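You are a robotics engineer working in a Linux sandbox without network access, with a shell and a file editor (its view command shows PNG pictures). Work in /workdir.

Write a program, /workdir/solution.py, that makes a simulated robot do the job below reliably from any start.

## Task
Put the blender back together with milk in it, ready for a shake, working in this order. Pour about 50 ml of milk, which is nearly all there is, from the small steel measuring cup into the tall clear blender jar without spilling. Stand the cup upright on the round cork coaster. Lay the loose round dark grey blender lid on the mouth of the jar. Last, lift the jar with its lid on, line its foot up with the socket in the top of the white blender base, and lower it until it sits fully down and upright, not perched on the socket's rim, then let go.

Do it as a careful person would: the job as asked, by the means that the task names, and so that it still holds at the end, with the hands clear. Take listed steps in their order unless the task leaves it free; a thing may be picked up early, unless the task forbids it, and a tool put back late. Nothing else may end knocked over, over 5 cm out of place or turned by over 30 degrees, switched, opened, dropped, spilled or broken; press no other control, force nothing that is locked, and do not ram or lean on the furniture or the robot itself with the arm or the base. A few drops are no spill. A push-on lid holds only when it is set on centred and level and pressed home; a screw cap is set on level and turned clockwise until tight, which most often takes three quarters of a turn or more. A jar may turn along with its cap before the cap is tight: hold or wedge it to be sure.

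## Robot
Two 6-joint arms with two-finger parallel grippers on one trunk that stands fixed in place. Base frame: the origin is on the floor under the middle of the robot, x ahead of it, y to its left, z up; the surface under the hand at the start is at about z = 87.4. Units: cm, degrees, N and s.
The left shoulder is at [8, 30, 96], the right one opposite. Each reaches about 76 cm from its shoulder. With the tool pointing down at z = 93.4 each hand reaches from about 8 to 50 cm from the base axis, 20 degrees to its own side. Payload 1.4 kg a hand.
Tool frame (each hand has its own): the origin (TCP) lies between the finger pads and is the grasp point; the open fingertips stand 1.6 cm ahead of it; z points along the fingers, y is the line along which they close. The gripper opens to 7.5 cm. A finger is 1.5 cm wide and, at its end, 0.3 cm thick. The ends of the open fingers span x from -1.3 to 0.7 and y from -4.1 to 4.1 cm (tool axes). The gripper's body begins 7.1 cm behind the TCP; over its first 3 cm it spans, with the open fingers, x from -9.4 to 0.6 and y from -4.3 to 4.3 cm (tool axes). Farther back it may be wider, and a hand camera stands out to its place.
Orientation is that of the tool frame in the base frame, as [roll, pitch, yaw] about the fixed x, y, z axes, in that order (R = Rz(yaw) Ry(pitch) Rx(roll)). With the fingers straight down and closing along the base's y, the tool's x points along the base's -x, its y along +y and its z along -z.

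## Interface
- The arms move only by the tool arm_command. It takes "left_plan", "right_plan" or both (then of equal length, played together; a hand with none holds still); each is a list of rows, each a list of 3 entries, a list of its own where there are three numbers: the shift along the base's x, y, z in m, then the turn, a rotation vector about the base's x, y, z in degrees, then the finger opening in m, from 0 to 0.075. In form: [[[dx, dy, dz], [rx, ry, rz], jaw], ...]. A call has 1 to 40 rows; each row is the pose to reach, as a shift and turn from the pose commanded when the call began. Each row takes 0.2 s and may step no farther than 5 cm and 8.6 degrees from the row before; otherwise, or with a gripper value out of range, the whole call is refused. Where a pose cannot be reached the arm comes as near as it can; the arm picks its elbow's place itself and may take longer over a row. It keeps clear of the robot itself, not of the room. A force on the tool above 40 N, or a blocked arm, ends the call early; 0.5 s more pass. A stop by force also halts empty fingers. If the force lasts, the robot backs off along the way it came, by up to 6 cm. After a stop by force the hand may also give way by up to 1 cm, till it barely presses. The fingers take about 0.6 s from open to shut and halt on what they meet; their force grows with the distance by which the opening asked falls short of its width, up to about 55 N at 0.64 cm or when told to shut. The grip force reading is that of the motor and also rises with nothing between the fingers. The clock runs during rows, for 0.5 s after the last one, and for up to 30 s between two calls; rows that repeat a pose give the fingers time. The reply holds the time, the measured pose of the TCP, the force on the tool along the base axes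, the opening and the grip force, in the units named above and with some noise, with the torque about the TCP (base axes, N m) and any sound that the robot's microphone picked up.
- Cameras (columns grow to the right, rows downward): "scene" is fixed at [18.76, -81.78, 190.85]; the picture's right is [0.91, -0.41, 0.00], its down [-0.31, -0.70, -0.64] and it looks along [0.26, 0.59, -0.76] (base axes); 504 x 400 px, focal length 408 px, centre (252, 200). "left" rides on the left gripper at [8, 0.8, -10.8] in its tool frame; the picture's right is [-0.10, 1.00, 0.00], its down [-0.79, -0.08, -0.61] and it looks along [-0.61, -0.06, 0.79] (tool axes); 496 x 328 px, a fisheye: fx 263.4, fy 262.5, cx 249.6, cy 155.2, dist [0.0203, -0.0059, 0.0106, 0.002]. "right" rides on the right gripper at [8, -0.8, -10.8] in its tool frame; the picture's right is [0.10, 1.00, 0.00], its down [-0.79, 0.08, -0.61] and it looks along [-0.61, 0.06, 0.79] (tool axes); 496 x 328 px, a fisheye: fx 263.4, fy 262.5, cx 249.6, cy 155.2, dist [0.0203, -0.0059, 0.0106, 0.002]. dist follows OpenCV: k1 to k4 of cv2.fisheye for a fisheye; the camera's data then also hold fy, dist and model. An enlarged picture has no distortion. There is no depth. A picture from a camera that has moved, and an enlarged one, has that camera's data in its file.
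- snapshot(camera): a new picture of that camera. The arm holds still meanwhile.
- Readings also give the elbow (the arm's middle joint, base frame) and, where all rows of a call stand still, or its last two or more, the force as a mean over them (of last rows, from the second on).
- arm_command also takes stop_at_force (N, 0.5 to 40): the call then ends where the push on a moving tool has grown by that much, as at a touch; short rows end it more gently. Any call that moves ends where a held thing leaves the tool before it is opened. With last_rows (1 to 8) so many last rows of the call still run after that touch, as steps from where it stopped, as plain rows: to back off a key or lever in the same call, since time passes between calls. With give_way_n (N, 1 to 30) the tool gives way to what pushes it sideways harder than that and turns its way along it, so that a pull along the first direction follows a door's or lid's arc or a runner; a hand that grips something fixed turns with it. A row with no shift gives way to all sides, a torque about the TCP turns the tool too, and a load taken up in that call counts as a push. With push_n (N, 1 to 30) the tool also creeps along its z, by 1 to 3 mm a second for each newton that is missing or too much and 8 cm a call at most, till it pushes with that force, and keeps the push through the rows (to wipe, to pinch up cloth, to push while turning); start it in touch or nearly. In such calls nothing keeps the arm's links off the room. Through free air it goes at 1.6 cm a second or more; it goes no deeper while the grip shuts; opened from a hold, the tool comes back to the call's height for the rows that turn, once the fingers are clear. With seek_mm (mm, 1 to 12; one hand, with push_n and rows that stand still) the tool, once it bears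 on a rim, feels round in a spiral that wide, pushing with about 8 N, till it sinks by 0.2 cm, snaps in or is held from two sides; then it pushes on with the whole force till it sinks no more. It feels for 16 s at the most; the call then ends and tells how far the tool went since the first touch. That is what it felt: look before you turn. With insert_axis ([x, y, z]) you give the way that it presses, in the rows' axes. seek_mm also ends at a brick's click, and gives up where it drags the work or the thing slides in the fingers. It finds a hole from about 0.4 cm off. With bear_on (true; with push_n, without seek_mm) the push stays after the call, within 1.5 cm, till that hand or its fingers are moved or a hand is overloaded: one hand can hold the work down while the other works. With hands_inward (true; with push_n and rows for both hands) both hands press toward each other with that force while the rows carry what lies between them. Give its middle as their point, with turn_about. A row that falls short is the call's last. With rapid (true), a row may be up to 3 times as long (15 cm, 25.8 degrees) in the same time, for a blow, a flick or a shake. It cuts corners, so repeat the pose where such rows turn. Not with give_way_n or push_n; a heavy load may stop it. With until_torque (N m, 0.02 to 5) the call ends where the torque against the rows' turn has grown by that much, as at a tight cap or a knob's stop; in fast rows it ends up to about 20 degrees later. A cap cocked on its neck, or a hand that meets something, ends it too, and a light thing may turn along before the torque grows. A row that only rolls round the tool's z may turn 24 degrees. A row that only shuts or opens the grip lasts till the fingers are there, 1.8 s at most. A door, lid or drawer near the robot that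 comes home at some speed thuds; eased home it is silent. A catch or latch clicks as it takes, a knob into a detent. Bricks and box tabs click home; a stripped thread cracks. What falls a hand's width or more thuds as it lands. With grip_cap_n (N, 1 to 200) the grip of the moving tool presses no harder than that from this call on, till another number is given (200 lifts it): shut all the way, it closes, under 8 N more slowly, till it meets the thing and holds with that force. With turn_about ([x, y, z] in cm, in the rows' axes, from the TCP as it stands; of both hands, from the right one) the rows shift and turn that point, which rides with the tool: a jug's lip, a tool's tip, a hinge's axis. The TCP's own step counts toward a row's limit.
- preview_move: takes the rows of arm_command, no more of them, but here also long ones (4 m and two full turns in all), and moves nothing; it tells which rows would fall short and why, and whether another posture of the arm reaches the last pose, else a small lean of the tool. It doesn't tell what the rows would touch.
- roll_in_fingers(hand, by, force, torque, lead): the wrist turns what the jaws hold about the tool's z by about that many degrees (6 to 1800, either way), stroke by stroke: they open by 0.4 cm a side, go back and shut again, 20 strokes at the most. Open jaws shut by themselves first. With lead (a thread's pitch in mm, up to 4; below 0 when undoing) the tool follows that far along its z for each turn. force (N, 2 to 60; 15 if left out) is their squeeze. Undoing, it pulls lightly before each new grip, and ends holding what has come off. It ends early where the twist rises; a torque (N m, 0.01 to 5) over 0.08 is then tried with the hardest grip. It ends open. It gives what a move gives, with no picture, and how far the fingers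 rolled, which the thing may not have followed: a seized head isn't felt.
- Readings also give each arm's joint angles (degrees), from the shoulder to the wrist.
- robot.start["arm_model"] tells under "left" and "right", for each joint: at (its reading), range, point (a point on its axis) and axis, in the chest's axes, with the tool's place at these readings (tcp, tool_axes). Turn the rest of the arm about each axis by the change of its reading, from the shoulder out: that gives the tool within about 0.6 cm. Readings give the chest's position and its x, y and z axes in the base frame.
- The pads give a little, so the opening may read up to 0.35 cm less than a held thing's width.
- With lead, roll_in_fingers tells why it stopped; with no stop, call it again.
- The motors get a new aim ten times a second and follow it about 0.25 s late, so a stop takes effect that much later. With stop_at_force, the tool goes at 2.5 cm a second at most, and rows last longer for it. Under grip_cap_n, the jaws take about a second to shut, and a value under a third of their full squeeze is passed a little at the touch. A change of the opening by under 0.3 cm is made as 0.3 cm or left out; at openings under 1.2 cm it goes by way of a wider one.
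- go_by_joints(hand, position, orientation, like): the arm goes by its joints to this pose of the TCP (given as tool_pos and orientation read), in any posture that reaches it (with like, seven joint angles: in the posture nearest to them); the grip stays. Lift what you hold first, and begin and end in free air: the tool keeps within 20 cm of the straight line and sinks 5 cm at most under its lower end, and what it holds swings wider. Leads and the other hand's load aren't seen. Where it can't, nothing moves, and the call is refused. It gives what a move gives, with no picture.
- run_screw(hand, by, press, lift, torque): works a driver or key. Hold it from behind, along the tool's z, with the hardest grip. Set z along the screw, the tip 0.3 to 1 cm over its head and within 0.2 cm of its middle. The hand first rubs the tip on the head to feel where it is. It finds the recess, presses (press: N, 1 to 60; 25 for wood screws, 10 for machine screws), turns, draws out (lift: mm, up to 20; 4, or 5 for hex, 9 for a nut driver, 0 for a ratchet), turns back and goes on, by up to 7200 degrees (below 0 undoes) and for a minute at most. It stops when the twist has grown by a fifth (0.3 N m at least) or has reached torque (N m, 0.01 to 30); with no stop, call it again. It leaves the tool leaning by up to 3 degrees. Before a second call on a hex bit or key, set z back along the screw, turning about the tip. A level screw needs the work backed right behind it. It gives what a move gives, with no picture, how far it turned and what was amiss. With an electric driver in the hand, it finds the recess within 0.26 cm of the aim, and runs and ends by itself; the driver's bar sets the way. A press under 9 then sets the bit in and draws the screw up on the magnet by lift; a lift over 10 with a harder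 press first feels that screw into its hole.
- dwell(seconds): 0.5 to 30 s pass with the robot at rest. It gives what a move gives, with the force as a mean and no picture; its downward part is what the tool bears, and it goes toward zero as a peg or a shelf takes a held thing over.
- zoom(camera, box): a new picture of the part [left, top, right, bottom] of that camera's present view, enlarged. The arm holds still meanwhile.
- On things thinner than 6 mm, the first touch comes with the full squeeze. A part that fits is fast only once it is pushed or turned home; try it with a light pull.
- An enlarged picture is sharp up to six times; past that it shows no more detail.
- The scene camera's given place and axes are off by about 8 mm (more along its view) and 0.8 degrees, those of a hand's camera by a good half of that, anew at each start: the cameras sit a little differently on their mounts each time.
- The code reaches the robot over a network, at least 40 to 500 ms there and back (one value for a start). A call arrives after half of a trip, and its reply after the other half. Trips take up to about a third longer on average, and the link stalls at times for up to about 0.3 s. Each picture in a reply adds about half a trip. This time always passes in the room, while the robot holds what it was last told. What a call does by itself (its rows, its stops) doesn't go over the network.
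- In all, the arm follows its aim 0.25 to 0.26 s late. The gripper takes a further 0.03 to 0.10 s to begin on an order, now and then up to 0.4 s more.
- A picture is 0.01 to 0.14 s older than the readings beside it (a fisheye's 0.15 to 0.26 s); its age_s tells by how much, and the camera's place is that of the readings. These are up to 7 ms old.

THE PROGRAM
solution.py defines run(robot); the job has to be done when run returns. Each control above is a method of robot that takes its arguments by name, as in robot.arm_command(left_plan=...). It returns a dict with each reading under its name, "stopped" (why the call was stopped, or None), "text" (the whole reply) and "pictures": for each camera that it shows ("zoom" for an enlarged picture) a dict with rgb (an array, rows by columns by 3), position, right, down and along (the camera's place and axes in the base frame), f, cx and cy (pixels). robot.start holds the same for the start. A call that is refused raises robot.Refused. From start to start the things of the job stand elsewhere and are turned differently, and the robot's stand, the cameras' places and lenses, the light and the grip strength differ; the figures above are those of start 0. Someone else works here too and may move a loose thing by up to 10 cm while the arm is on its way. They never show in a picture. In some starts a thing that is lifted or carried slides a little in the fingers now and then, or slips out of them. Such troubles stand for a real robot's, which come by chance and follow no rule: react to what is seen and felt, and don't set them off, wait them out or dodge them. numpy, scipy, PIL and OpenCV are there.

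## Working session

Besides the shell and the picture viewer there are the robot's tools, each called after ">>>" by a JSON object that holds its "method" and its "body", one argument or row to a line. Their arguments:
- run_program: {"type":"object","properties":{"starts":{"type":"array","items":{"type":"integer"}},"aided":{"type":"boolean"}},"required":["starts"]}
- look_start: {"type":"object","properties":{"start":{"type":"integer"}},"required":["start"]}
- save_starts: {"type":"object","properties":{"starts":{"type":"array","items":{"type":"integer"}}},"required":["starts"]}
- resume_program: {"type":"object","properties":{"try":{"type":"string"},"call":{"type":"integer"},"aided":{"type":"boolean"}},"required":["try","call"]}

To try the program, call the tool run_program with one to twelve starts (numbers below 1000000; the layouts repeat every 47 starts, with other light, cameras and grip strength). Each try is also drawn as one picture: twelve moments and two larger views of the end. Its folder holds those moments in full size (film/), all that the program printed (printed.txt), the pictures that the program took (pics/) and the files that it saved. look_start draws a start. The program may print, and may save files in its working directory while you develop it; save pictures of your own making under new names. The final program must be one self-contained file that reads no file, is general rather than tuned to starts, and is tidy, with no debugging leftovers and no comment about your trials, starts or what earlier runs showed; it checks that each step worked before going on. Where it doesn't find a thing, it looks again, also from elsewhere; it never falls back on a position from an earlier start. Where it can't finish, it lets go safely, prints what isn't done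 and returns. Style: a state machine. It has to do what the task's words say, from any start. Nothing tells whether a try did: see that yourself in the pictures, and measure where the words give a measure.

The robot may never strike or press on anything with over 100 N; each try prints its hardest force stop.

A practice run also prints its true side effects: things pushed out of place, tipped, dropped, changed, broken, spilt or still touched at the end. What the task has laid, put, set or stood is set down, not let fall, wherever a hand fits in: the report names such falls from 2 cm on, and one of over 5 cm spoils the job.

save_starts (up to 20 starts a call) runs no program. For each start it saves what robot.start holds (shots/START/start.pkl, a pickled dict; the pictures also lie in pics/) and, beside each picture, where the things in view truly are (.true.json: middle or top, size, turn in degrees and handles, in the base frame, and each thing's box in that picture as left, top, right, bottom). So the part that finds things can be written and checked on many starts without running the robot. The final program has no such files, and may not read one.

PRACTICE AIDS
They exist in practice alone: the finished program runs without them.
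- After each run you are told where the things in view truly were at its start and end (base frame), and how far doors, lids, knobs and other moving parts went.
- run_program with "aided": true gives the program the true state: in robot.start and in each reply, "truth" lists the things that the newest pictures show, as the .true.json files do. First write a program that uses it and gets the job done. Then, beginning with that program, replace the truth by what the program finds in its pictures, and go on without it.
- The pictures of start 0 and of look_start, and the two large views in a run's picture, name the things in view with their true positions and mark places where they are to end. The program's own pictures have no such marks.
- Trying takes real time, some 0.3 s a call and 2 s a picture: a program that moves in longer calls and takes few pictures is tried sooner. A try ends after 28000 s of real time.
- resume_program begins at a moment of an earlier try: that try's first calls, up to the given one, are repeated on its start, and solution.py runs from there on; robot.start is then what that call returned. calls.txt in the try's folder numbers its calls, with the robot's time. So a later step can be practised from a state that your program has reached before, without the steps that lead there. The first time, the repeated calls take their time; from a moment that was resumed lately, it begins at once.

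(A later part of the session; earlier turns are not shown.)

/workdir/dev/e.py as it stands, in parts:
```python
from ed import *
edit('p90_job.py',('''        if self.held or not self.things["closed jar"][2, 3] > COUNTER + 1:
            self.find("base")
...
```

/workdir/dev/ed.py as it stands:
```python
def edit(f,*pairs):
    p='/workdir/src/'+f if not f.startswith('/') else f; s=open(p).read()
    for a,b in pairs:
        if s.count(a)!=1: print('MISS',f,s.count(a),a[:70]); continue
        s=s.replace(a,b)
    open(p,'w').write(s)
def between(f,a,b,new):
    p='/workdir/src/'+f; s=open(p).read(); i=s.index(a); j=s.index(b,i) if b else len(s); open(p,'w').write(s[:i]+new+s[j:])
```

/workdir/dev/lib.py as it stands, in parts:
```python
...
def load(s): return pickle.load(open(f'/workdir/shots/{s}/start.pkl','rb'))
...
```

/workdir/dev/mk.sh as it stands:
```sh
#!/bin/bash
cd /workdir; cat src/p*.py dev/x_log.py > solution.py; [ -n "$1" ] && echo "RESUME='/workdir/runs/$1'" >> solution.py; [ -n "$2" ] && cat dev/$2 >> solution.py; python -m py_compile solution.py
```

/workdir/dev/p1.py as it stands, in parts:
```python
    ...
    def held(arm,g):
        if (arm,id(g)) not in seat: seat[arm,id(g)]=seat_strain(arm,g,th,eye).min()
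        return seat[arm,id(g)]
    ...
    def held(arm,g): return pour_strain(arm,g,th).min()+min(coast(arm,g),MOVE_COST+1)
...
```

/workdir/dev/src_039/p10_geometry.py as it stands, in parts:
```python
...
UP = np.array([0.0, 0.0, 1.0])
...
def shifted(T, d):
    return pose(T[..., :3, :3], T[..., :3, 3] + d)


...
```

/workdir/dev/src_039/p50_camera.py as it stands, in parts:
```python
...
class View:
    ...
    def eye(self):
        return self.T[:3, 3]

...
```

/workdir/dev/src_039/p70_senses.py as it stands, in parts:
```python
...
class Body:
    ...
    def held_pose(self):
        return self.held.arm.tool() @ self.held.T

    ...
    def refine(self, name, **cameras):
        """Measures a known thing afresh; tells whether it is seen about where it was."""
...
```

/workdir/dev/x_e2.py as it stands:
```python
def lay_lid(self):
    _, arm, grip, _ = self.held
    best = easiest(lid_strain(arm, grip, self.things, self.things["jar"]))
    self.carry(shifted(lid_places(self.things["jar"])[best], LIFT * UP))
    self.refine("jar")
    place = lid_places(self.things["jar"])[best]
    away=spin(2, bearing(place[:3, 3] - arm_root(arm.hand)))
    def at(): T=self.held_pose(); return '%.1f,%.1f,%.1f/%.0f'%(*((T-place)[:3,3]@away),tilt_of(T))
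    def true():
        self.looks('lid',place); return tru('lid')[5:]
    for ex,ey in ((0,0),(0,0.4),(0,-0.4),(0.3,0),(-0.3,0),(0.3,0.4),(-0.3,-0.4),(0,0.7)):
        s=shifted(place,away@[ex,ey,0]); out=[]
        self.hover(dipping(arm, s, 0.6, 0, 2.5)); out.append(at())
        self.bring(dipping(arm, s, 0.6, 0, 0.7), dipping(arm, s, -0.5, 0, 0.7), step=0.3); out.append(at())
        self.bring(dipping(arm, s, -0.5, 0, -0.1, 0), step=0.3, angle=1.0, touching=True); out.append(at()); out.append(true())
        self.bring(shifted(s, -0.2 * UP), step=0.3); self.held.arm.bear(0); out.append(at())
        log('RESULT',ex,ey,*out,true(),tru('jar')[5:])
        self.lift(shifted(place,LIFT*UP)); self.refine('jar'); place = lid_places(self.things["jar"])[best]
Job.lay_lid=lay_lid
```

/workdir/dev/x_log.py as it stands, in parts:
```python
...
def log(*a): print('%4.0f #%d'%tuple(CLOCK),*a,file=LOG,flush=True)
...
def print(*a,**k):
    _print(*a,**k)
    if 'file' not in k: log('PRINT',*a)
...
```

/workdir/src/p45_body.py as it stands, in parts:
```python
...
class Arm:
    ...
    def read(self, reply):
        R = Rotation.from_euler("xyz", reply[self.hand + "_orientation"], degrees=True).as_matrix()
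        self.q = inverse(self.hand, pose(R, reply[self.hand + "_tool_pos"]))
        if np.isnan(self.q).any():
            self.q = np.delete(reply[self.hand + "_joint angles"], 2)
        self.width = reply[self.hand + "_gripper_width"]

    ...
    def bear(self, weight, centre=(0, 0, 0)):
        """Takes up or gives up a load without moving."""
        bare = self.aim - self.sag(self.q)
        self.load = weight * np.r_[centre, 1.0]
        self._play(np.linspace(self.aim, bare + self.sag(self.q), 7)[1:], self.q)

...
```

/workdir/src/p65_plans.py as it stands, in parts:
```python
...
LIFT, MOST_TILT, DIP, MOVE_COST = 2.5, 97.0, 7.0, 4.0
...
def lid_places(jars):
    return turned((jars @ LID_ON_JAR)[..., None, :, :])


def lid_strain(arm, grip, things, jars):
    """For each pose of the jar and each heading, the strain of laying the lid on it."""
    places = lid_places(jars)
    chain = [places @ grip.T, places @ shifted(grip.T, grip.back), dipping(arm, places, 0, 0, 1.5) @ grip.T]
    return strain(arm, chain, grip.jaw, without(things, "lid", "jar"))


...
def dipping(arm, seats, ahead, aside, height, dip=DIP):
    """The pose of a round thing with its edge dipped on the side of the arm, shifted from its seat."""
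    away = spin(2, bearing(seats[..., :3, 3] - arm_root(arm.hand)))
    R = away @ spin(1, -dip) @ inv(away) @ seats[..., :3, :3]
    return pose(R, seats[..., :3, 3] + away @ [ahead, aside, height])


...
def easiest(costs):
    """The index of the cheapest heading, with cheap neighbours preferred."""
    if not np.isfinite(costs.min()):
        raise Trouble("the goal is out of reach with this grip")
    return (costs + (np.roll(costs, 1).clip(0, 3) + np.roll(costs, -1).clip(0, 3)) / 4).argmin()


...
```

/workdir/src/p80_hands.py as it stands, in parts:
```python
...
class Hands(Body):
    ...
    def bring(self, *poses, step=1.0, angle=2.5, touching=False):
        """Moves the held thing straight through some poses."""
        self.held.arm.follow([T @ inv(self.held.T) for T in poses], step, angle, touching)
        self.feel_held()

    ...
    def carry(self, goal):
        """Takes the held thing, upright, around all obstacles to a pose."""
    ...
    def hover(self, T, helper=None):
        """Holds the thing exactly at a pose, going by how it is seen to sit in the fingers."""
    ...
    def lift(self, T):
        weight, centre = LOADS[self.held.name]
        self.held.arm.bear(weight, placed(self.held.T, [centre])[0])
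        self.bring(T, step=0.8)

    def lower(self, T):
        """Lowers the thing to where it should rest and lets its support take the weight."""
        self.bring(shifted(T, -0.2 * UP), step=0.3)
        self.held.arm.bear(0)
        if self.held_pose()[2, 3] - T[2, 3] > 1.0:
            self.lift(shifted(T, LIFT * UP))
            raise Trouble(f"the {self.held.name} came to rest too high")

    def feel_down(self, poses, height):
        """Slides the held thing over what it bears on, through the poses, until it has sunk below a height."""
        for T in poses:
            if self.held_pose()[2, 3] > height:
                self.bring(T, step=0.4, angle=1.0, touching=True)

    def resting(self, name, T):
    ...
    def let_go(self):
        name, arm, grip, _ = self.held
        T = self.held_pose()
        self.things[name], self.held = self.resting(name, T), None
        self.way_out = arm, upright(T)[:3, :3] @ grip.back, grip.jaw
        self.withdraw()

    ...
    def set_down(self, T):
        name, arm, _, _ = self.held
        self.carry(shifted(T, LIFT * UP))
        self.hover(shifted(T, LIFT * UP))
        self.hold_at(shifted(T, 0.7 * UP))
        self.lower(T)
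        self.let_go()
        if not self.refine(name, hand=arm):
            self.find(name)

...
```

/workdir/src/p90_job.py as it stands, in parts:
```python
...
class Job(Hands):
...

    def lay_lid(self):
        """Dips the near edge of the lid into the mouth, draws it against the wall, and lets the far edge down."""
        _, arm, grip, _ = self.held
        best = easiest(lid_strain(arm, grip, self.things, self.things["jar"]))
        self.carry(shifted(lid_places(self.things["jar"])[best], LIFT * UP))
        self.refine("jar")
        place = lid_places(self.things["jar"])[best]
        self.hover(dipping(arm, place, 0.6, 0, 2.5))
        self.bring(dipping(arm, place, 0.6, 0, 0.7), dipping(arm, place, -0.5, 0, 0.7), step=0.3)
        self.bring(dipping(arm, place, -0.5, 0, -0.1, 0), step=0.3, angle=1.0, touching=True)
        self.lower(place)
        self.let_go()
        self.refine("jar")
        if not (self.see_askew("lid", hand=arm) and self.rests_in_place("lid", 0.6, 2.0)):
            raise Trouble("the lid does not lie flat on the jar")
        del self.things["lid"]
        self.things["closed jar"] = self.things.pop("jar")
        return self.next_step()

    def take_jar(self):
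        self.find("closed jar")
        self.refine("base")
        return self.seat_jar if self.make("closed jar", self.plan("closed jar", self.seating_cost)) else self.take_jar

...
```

>>> {"method": "resume_program", "body": {
  "try": "039_start16",
  "call": 231,
  "aided": true
}}

```text
start 16: the program ran to its end; ended at 575 s after 140 calls; force stops 0; side effects: blender jar/cap is still touched; picture: runs/041_start16/film.png
truly, at the start (base frame, cm): measuring cup middle [51.9, -21.4, 94.0], turned 136.0 degrees; blender jar middle [48.9, -2.3, 102.4], turned -13.0 degrees; cork coaster middle [43.8, 23.2, 91.6], turned 141.0 degrees; blender jar lid middle [50.0, -40.0, 93.5], turned -180.0 degrees; blender base jar seat top [76.5, -16.5, 104.9], turned -80.0 degrees; knotted salt sachet middle [47.5, 48.5, 95.5], turned 180.0 degrees; blender base dial middle [66.7, -18.2, 98.4], turned to 0.0 degrees (shut 0.0, open 140.0); kettle switch middle [69.4, -31.0, 95.2], turned to 0.0 degrees (shut 0.0, open 14.0); pot cupboard right door middle [39.9, 37.1, 48.7], turned to 0.0 degrees (shut 0.0, open 100.0); broccoli floret middle [68.2, 18.7, 105.2], turned -104.0 degrees; broccoli floret middle [68.3, 15.1, 101.3], turned -31.0 degrees; crumpled freezer bag middle [57.0, 64.0, 93.1], turned 180.0 degrees; breakfast top drawer middle [57.8, -1.7, 70.4], slid to 0.0 (shut 0.0, open 40.0); broccoli floret middle [71.4, 13.5, 96.0], turned -87.0 degrees; broccoli floret middle [70.0, 10.7, 98.8], turned 165.0 degrees
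truly, at the end (base frame, cm): measuring cup middle [40.9, 26.1, 94.5], turned 134.0 degrees; blender jar middle [41.8, -6.1, 102.4], turned -32.0 degrees; cork coaster middle [44.0, 23.2, 91.6], turned 141.0 degrees; blender jar lid middle [43.8, -7.3, 115.9], turned -156.0 degrees; blender base jar seat top [76.5, -16.5, 104.9], turned -80.0 degrees; blender base dial middle [66.7, -18.2, 98.4], turned to 0.0 degrees (shut 0.0, open 140.0); broccoli floret middle [71.1, 7.1, 102.2], turned 12.0 degrees; broccoli floret middle [74.1, 4.4, 103.7], turned 105.0 degrees; broccoli floret middle [71.2, 11.6, 103.2], turned -129.0 degrees; knotted salt sachet middle [47.5, 48.5, 95.5], turned 180.0 degrees; broccoli floret middle [70.0, 10.7, 98.8], turned 165.0 degrees; broccoli floret middle [68.3, 15.1, 101.3], turned -31.0 degrees; broccoli floret middle [68.2, 18.7, 105.2], turned -104.0 degrees; broccoli floret middle [73.0, 7.2, 98.1], turned -123.0 degrees; broccoli floret middle [77.4, 4.6, 100.5], turned -75.0 degrees; broccoli floret middle [75.2, 11.5, 103.5], turned -165.0 degrees
truly, parts that move: blender base dial turns from 0 (shut) to 140 (open) degrees: 0 at the start, 0 to 0 on the way, 0 at the end; kettle switch turns from 0 (shut) to 14 (open) degrees: 0 at the start, 0 to 0 on the way, 0 at the end; pot cupboard right door turns from 0 (shut) to 100 (open) degrees: 0 at the start, 0 to 0 on the way, 0 at the end; breakfast top drawer slides from 0 (shut) to 400 (open) mm: 0 at the start, 0 to 0 on the way, 0 at the end; kettle lid turns from 0 (shut) to 82 (open) degrees: -0 at the start, -0 to -0 on the way, -0 at the end; toaster cancel button slides from 0 (shut) to 2 (open) mm: -0 at the start, -0 to -0 on the way, -0 at the end; toaster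 browning dial turns from 0 (shut) to 250 (open) degrees: 100 at the start, 100 to 100 on the way, 100 at the end; toaster lever slides from 0 (shut) to 74 (open) mm: -0 at the start, -0 to -0 on the way, -0 at the end
Not done: lay the lid on the jar; seat the jar in the base
```

```bash
cd /workdir && grep -E "RESULT|PRINT" runs/041_start16/log.txt | cut -c10-230
```

```text
 RESULT 0 0 0.6,0.1,2.4/7 -0.3,0.1,0.9/7 -0.4,0.1,0.5/1 [44.0, -7.2, 115.4] y-149.0 t2 z113.0 -0.2,-0.0,-0.1/1 [44.2, -7.2, 114.9] y-149.0 t0 z112.8 [41.9, -6.0, 102.4] y-28.0 t0 z91.4
 RESULT 0 0.4 0.7,0.3,2.5/7 0.1,0.3,1.1/8 -0.2,0.3,0.8/2 [44.0, -6.8, 115.7] y-150.0 t2 z113.2 0.0,0.6,0.6/1 [44.0, -6.4, 115.5] y-150.0 t1 z113.2 [41.8, -5.9, 102.4] y-31.0 t0 z91.4
 RESULT 0 -0.4 0.6,-0.3,2.5/7 -0.1,-0.3,0.9/7 -0.3,-0.2,0.1/0 [43.9, -7.4, 115.0] y-153.0 t0 z112.8 -0.2,-0.4,-0.0/0 [44.0, -7.3, 114.9] y-153.0 t0 z112.8 [41.8, -6.0, 102.4] y-32.0 t0 z91.4
 RESULT 0.3 0 0.8,0.1,2.5/7 0.3,0.1,1.0/8 -0.2,-0.0,0.2/1 [43.9, -7.2, 115.1] y-153.0 t2 z112.8 -0.1,0.0,-0.0/1 [44.1, -7.1, 114.9] y-153.0 t0 z112.7 [41.8, -5.9, 102.4] y-31.0 t0 z91.4
 RESULT -0.3 0 0.3,-0.0,2.6/7 -0.5,0.1,0.8/7 -0.5,0.0,0.4/1 [43.8, -7.3, 115.3] y-154.0 t2 z113.0 -0.4,-0.0,-0.0/0 [44.0, -7.3, 114.9] y-154.0 t0 z112.7 [41.7, -6.0, 102.4] y-30.0 t0 z91.4
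 RESULT 0.3 0.4 0.9,0.3,2.5/7 -0.0,0.3,1.0/8 -0.2,0.2,0.8/2 [43.8, -6.9, 115.7] y-155.0 t2 z113.2 0.3,0.6,0.6/1 [44.1, -6.4, 115.6] y-154.0 t1 z113.2 [41.7, -6.0, 102.4] y-30.0 t0 z91.4
 RESULT -0.3 -0.4 0.3,-0.4,2.4/7 -0.2,-0.2,0.8/8 -0.4,-0.3,0.3/2 [44.0, -7.6, 115.2] y-156.0 t2 z112.8 -0.3,-0.3,-0.1/0 [44.1, -7.5, 114.9] y-156.0 t0 z112.8 [41.8, -6.1, 102.4] y-31.0 t0 z91.4
 RESULT 0 0.7 0.6,0.8,2.6/7 0.0,0.6,1.1/8 -0.1,0.4,0.8/2 [43.9, -7.0, 115.7] y-157.0 t2 z113.3 0.1,0.9,0.6/2 [43.8, -6.6, 115.6] y-156.0 t2 z113.2 [41.7, -6.0, 102.4] y-31.0 t1 z91.3
 PRINT Not done: lay the lid on the jar; seat the jar in the base
```

```bash
cd /workdir/dev && python - <<'E'
s=open('x_e2.py').read()
i=s.index('    for ex,ey'); j=s.index("        log('RESULT'")
s=s[:i]+'''    for h,g,ex,ey in ((0.3,-0.8,0,0.4),(0.3,-0.8,0.3,0.4),(0.3,-0.8,0,0.7),(0.3,-0.8,-0.3,-0.7),(0.3,-0.8,0,0),(-0.3,-0.6,0,0.4),(-0.3,-0.6,0.3,0.4),(-0.3,-0.6,0,0.7),(-0.3,-0.6,-0.3,-0.7),(-0.3,-0.6,0,0)):
        s=shifted(place,away@[ex,ey,0]); out=[h]
        self.hover(dipping(arm, s, 0.6, 0, 2.5))
        self.bring(dipping(arm, s, 0.6, 0, 0.8), dipping(arm, s, -0.6, 0, h), step=0.3); out.append(at())
        self.bring(dipping(arm, s, -0.5, 0, g, 0), step=0.3, angle=1.0, touching=True); out.append(at())
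        for a,b in ((-0.3,0.6),(-0.3,-0.6),(0.3,-0.6),(0.3,0.6)):
            if self.held_pose()[2,3]>place[2,3]+0.2: self.bring(dipping(arm, s, a, b, g, 0), step=0.4, angle=1.0, touching=True); out.append(at())
        out.append('|');self.bring(shifted(s, -0.2 * UP), step=0.3); self.held.arm.bear(0); out.append(at())
'''+s[j:]
s=s.replace("self.lift(shifted(place,LIFT*UP))","self.lift(shifted(place,3.5*UP))")
open('x_e2.py','w').write(s)
E
cd ..; dev/mk.sh 039_start16/state231.pkl x_e2.py
```

```text
(no output)
```

>>> {"method": "resume_program", "body": {
  "try": "039_start16",
  "call": 231,
  "aided": true
}}

```text
start 16: the program ran to its end; ended at 684 s after 199 calls; force stops 0; side effects: blender jar/cap is still touched; picture: runs/042_start16/film.png
truly, at the start (base frame, cm): measuring cup middle [51.9, -21.4, 94.0], turned 136.0 degrees; blender jar middle [48.9, -2.3, 102.4], turned -13.0 degrees; cork coaster middle [43.8, 23.2, 91.6], turned 141.0 degrees; blender jar lid middle [50.0, -40.0, 93.5], turned -180.0 degrees; blender base jar seat top [76.5, -16.5, 104.9], turned -80.0 degrees; knotted salt sachet middle [47.5, 48.5, 95.5], turned 180.0 degrees; blender base dial middle [66.7, -18.2, 98.4], turned to 0.0 degrees (shut 0.0, open 140.0); kettle switch middle [69.4, -31.0, 95.2], turned to 0.0 degrees (shut 0.0, open 14.0); pot cupboard right door middle [39.9, 37.1, 48.7], turned to 0.0 degrees (shut 0.0, open 100.0); broccoli floret middle [68.2, 18.7, 105.2], turned -104.0 degrees; broccoli floret middle [68.3, 15.1, 101.3], turned -31.0 degrees; crumpled freezer bag middle [57.0, 64.0, 93.1], turned 180.0 degrees; breakfast top drawer middle [57.8, -1.7, 70.4], slid to 0.0 (shut 0.0, open 40.0); broccoli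 floret middle [71.4, 13.5, 96.0], turned -87.0 degrees; broccoli floret middle [70.0, 10.7, 98.8], turned 165.0 degrees
truly, at the end (base frame, cm): measuring cup middle [40.9, 26.1, 94.5], turned 134.0 degrees; blender jar middle [41.2, -6.1, 102.4], turned -39.0 degrees; cork coaster middle [44.0, 23.2, 91.6], turned 141.0 degrees; blender jar lid middle [43.6, -7.9, 117.8], turned -159.0 degrees; blender base jar seat top [76.5, -16.5, 104.9], turned -80.0 degrees; blender base dial middle [66.7, -18.2, 98.4], turned to 0.0 degrees (shut 0.0, open 140.0); broccoli floret middle [71.1, 7.1, 102.2], turned 12.0 degrees; knotted salt sachet middle [47.5, 48.5, 95.5], turned 180.0 degrees; broccoli floret middle [74.1, 4.4, 103.7], turned 105.0 degrees; broccoli floret middle [71.2, 11.6, 103.2], turned -129.0 degrees; broccoli floret middle [70.0, 10.7, 98.8], turned 165.0 degrees; broccoli floret middle [68.2, 18.7, 105.2], turned -104.0 degrees; broccoli floret middle [68.3, 15.1, 101.3], turned -31.0 degrees; broccoli floret middle [73.0, 7.2, 98.1], turned -123.0 degrees; broccoli floret middle [75.2, 11.5, 103.5], turned -165.0 degrees; broccoli floret middle [77.4, 4.6, 100.5], turned -75.0 degrees
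truly, parts that move: blender base dial turns from 0 (shut) to 140 (open) degrees: 0 at the start, 0 to 0 on the way, 0 at the end; kettle switch turns from 0 (shut) to 14 (open) degrees: 0 at the start, 0 to 0 on the way, 0 at the end; pot cupboard right door turns from 0 (shut) to 100 (open) degrees: 0 at the start, 0 to 0 on the way, 0 at the end; breakfast top drawer slides from 0 (shut) to 400 (open) mm: 0 at the start, 0 to 0 on the way, 0 at the end; toaster cancel button slides from 0 (shut) to 2 (open) mm: -0 at the start, -0 to -0 on the way, -0 at the end; toaster browning dial turns from 0 (shut) to 250 (open) degrees: 100 at the start, 100 to 100 on the way, 100 at the end; kettle lid turns from 0 (shut) to 82 (open) degrees: -0 at the start, -0 to -0 on the way, -0 at the end; toaster lever slides from 0 (shut) to 74 (open) mm: -0 at the start, -0 to -0 on the way, -0 at the end
Not done: lay the lid on the jar; seat the jar in the base
```

```bash
cd /workdir && grep -E "RESULT|PRINT" runs/042_start16/log.txt | cut -c17-230
```

```text
 0 0.4 0.3 0.1,0.5,1.2/9 -0.1,0.4,0.8/3 0.1,1.0,0.8/3 0.2,0.3,0.7/3 0.5,0.3,0.7/3 0.5,1.0,0.7/2 | 0.6,0.8,0.6/2 [44.4, -6.0, 115.6] y-149.0 t2 z113.1 [41.6, -5.8, 102.5] y-32.0 t1 z91.3
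 0.3 0.4 0.3 0.2,0.5,1.2/9 0.1,0.4,0.8/3 0.2,0.8,0.9/3 0.2,0.1,0.7/3 0.7,0.1,0.7/3 0.7,0.8,0.7/3 | 0.8,0.7,0.6/2 [44.3, -5.9, 115.6] y-150.0 t2 z113.2 [41.6, -5.7, 102.5] y-33.0 t1 z91.3
 0 0.7 0.3 -0.1,0.6,1.1/9 -0.1,0.6,0.8/3 0.0,1.1,0.7/3 0.2,0.6,0.7/3 0.5,0.6,0.6/3 0.5,1.1,0.7/3 | 0.4,0.9,0.6/2 [43.9, -6.1, 115.5] y-153.0 t2 z113.1 [41.4, -5.7, 102.4] y-37.0 t1 z91.3
 -0.3 -0.7 0.3 -0.3,-0.6,1.2/9 -0.4,-0.6,0.8/3 -0.3,-0.5,0.7/3 -0.2,-1.0,0.8/3 0.1,-1.2,0.7/2 0.1,-0.2,0.5/2 | 0.2,-0.5,0.4/2 [44.0, -7.4, 115.4] y-158.0 t2 z113.0 [41.5, -6.0, 102.4] y-37.0 t0 z91.4
 0 0 0.3 -0.3,0.1,0.8/8 -0.3,0.0,0.2/2 | -0.2,-0.0,-0.1/0 [43.6, -7.6, 114.9] y-159.0 t0 z112.7 [41.5, -6.0, 102.4] y-37.0 t0 z91.4
 0 0.4 -0.3 -0.0,0.4,1.1/10 -0.1,0.3,0.7/3 -0.1,0.7,0.7/2 0.1,0.2,0.7/3 0.4,0.2,0.6/3 0.5,0.8,0.7/2 | 0.5,0.9,0.6/2 [43.7, -6.5, 115.6] y-158.0 t2 z113.1 [41.4, -6.0, 102.4] y-38.0 t0 z91.4
 0.3 0.4 -0.3 0.1,0.5,1.1/10 0.1,0.3,0.7/3 0.1,0.6,0.7/3 0.1,-0.1,0.6/2 0.6,-0.1,0.6/2 0.7,0.6,0.6/2 | 0.7,0.6,0.5/2 [43.9, -6.7, 115.5] y-160.0 t2 z113.1 [41.3, -5.9, 102.4] y-39.0 t1 z91.3
 0 0.7 -0.3 0.2,0.7,1.1/10 0.0,0.6,0.7/3 0.1,1.1,0.7/2 0.3,0.4,0.7/3 0.5,0.4,0.6/2 0.5,1.2,0.7/2 | 0.6,0.9,0.6/2 [43.5, -6.4, 115.5] y-159.0 t2 z113.1 [41.2, -5.9, 102.4] y-40.0 t1 z91.3
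 -0.3 -0.7 -0.3 -0.1,-0.6,1.3/10 -0.3,-0.7,0.8/3 -0.2,-0.5,0.8/3 -0.1,-1.1,0.8/3 0.1,-1.3,0.8/3 0.2,-0.6,0.6/2 | 0.1,-0.7,0.5/2 [43.8, -7.9, 115.5] y-160.0 t3 z113.1 [41.2, -6.1, 102.4] y-39.0 t0 z91.4
 0 0 -0.3 -0.1,-0.0,1.0/9 -0.3,-0.1,0.2/2 -0.1,0.3,0.2/2 -0.1,-0.2,0.1/2 | -0.2,-0.1,-0.0/0 [43.3, -7.8, 114.9] y-158.0 t0 z112.7 [41.2, -6.1, 102.4] y-39.0 t0 z91.4
Not done: lay the lid on the jar; seat the jar in the base
```

```bash
cd /workdir/dev && cat > c3.py <<'E'
import re,glob,numpy as np,pickle
np.set_printoptions(precision=2,suppress=True)
for f in sorted(glob.glob('../runs/03[89]_*/log.txt')):
    L=open(f).read().split('\n'); i=[k for k,l in enumerate(L) if 'lowered' in l and 'held lid' in L[k-1] and any('refine jar' in x for x in L[k-4:k]) and float(re.search(r',([\d.]+) h',L[k-1])[1])>110]
    if not i: continue
    k=i[0]; h=L[k-1]; j=[x for x in L[k-4:k] if 'refine jar' in x][-1]
    P=lambda l: (np.array(list(map(float,re.search(r'\(([-\d.]+),([-\d.]+),([-\d.]+)',l).groups()))),np.array(list(map(float,re.search(r'TRUE \[([-\d.]+), ([-\d.]+), ([-\d.]+)\] y([-\d.]+)',l).groups()))))
    (hb,ht),(jb,jt)=P(h),P(j); a=np.radians(jt[3]); ax=jt[:2]+2.62*np.array([np.cos(a),np.sin(a)])
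    d=pickle.load(open(f.replace('log.txt','look%03d.pkl'%int(h.split()[-1][1:])),'rb')); eye=d['views'][0]['T'][:3,3]; s=(jb-eye); u=s[:2]/np.linalg.norm(s[:2]); R=np.array([u,[-u[1],u[0]]])
    low=np.array(list(map(float,re.findall(r'-?\d+\.\d*',L[k].split('lowered')[1]))))
    print(f[8:-8].ljust(12),'err(sight,side)',R@((ht[:2]-ax)-(hb-jb)[:2]),'zerr %.2f'%(ht[2]-2.12-hb[2]),'lowered',R@low[:2],low[2],'slope %.0f'%np.degrees(np.arctan2(eye[2]-113,np.linalg.norm(s[:2]))))
E
python c3.py
```

```text
038_start0   err(sight,side) [0.05 0.01] zerr 0.10 lowered [ 0.04 -0.01] -0.12 slope 45
038_start1   err(sight,side) [-0.08 -0.05] zerr 0.02 lowered [0.09 0.02] -0.06 slope 39
038_start12  err(sight,side) [-0.05  0.03] zerr -0.03 lowered [0.03 0.05] 0.08 slope 34
038_start17  err(sight,side) [-0.13  0.08] zerr 0.28 lowered [ 0.1  -0.02] -0.26 slope 30
038_start23  err(sight,side) [-0.05  0.02] zerr -0.03 lowered [ 0.11 -0.04] -0.04 slope 36
038_start24  err(sight,side) [0.01 0.04] zerr 0.17 lowered [-0.01 -0.04] -0.22 slope 62
038_start38  err(sight,side) [-0.08  0.06] zerr 0.12 lowered [-0.08 -0.09] 0.32 slope 48
038_start5   err(sight,side) [-0.01 -0.05] zerr -0.07 lowered [ 0.12 -0.22] 0.58 slope 53
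039_start10  err(sight,side) [-0.13  0.06] zerr 0.18 lowered [0.09 0.13] 0.41 slope 48
039_start11  err(sight,side) [-0.04 -0.05] zerr 0.02 lowered [0.03 0.04] 0.0 slope 42
039_start13  err(sight,side) [0.05 0.02] zerr -0.12 lowered [-0.07 -0.04] 0.17 slope 48
039_start14  err(sight,side) [-0.11  0.09] zerr 0.06 lowered [0.09 0.07] -0.15 slope 45
039_start15  err(sight,side) [-0.03 -0.01] zerr 0.02 lowered [-0.05  0.1 ] 0.47 slope 42
039_start16  err(sight,side) [ 0.31 -0.1 ] zerr -0.02 lowered [0.08 0.05] 0.58 slope 45
039_start2   err(sight,side) [ 0.02 -0.05] zerr -0.04 lowered [-0.06  0.06] 0.07 slope 63
039_start3   err(sight,side) [0.1  0.02] zerr -0.01 lowered [-0.01 -0.02] -0.05 slope 55
039_start4   err(sight,side) [0.07 0.03] zerr -0.03 lowered [0.03 0.03] 0.12 slope 51
039_start6   err(sight,side) [-0.19  0.01] zerr 0.14 lowered [0.01 0.02] -0.23 slope 48
039_start7   err(sight,side) [ 0.25 -0.12] zerr -0.24 lowered [0.26 0.04] 0.52 slope 49
039_start9   err(sight,side) [-0.09  0.01] zerr 0.07 lowered [ 0.08 -0.19] 0.46 slope 54
```

```bash
cd /workdir/dev && cat > e1.py <<'E'
from ed import *
between('p90_job.py','    def lay_lid(self):','        self.let_go()\n        self.refine("jar")','''    def lay_lid(self):
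        _, arm, grip, _ = self.held
        best = easiest(lid_strain(arm, grip, self.things, self.things["jar"]))
        self.carry(shifted(lid_places(self.things["jar"])[best], LIFT * UP))
        for aside in (0, -0.35, 0.35, 0):
            self.refine("jar")
            place = dipping(arm, lid_places(self.things["jar"])[best], 0, aside, 0, 0)
            self.dip_lid(place)
            if self.held_pose()[2, 3] < place[2, 3] + 0.25:
                break
''')
edit('p90_job.py',('''    def take_jar(self):''','''    def dip_lid(self, place):
        """Dips the near edge of the lid into the jar's mouth, draws it to the wall, and lets the far edge down."""
        arm = self.held.arm
        self.lift(shifted(self.held_pose(), (place[2, 3] + LIFT - self.held_pose()[2, 3]) * UP))
        self.hover(dipping(arm, place, 0.6, 0, LIFT))
        self.bring(dipping(arm, place, 0.6, 0, 0.7), dipping(arm, place, -0.5, 0, 0.7), step=0.3)
        self.bring(dipping(arm, place, -0.5, 0, -0.1, 0), step=0.3, angle=1.0, touching=True)
        self.lower(place)

    def take_jar(self):'''))
edit('p90_job.py',('''        self.lift(shifted(self.held_pose(), (place[2, 3] + LIFT - self.held_pose()[2, 3]) * UP))
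''',''),('''            self.refine("jar")
            place = dip''','''            self.lift(above)
            self.refine("jar")
            place = dip'''),
('''        self.carry(shifted(lid_places(self.things["jar"])[best], LIFT * UP))
''','''        above = shifted(lid_places(self.things["jar"])[best], LIFT * UP)
        self.carry(above)
'''))
edit('p80_hands.py',('''    def feel_down(self, poses, height):
        """Slides the held thing over what it bears on, through the poses, until it has sunk below a height."""
        for T in poses:
            if self.held_pose()[2, 3] > height:
                self.bring(T, step=0.4, angle=1.0, touching=True)
''','''    def feel_down(self, poses, height):
        """Slides the held thing through the poses until it has sunk below a height."""
        for T in poses:
            if self.held_pose()[2, 3] > height:
                self.bring(T, step=0.4, angle=1.0, touching=True)
'''))
E
python e1.py; sed -n '/def lay_lid/,/def take_jar/p' ../src/p90_job.py; cd ..; dev/mk.sh
```

```text
    def lay_lid(self):
        _, arm, grip, _ = self.held
        best = easiest(lid_strain(arm, grip, self.things, self.things["jar"]))
        above = shifted(lid_places(self.things["jar"])[best], LIFT * UP)
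        self.carry(above)
        for aside in (0, -0.35, 0.35, 0):
            self.lift(above)
            self.refine("jar")
            place = dipping(arm, lid_places(self.things["jar"])[best], 0, aside, 0, 0)
            self.dip_lid(place)
            if self.held_pose()[2, 3] < place[2, 3] + 0.25:
                break
        self.let_go()
        self.refine("jar")
        if not (self.see_askew("lid", hand=arm) and self.rests_in_place("lid", 0.6, 2.0)):
            raise Trouble("the lid does not lie flat on the jar")
        del self.things["lid"]
        self.things["closed jar"] = self.things.pop("jar")
        return self.next_step()

    def dip_lid(self, place):
        """Dips the near edge of the lid into the jar's mouth, draws it to the wall, and lets the far edge down."""
        arm = self.held.arm
        self.hover(dipping(arm, place, 0.6, 0, LIFT))
        self.bring(dipping(arm, place, 0.6, 0, 0.7), dipping(arm, place, -0.5, 0, 0.7), step=0.3)
        self.bring(dipping(arm, place, -0.5, 0, -0.1, 0), step=0.3, angle=1.0, touching=True)
        self.lower(place)

    def take_jar(self):
```

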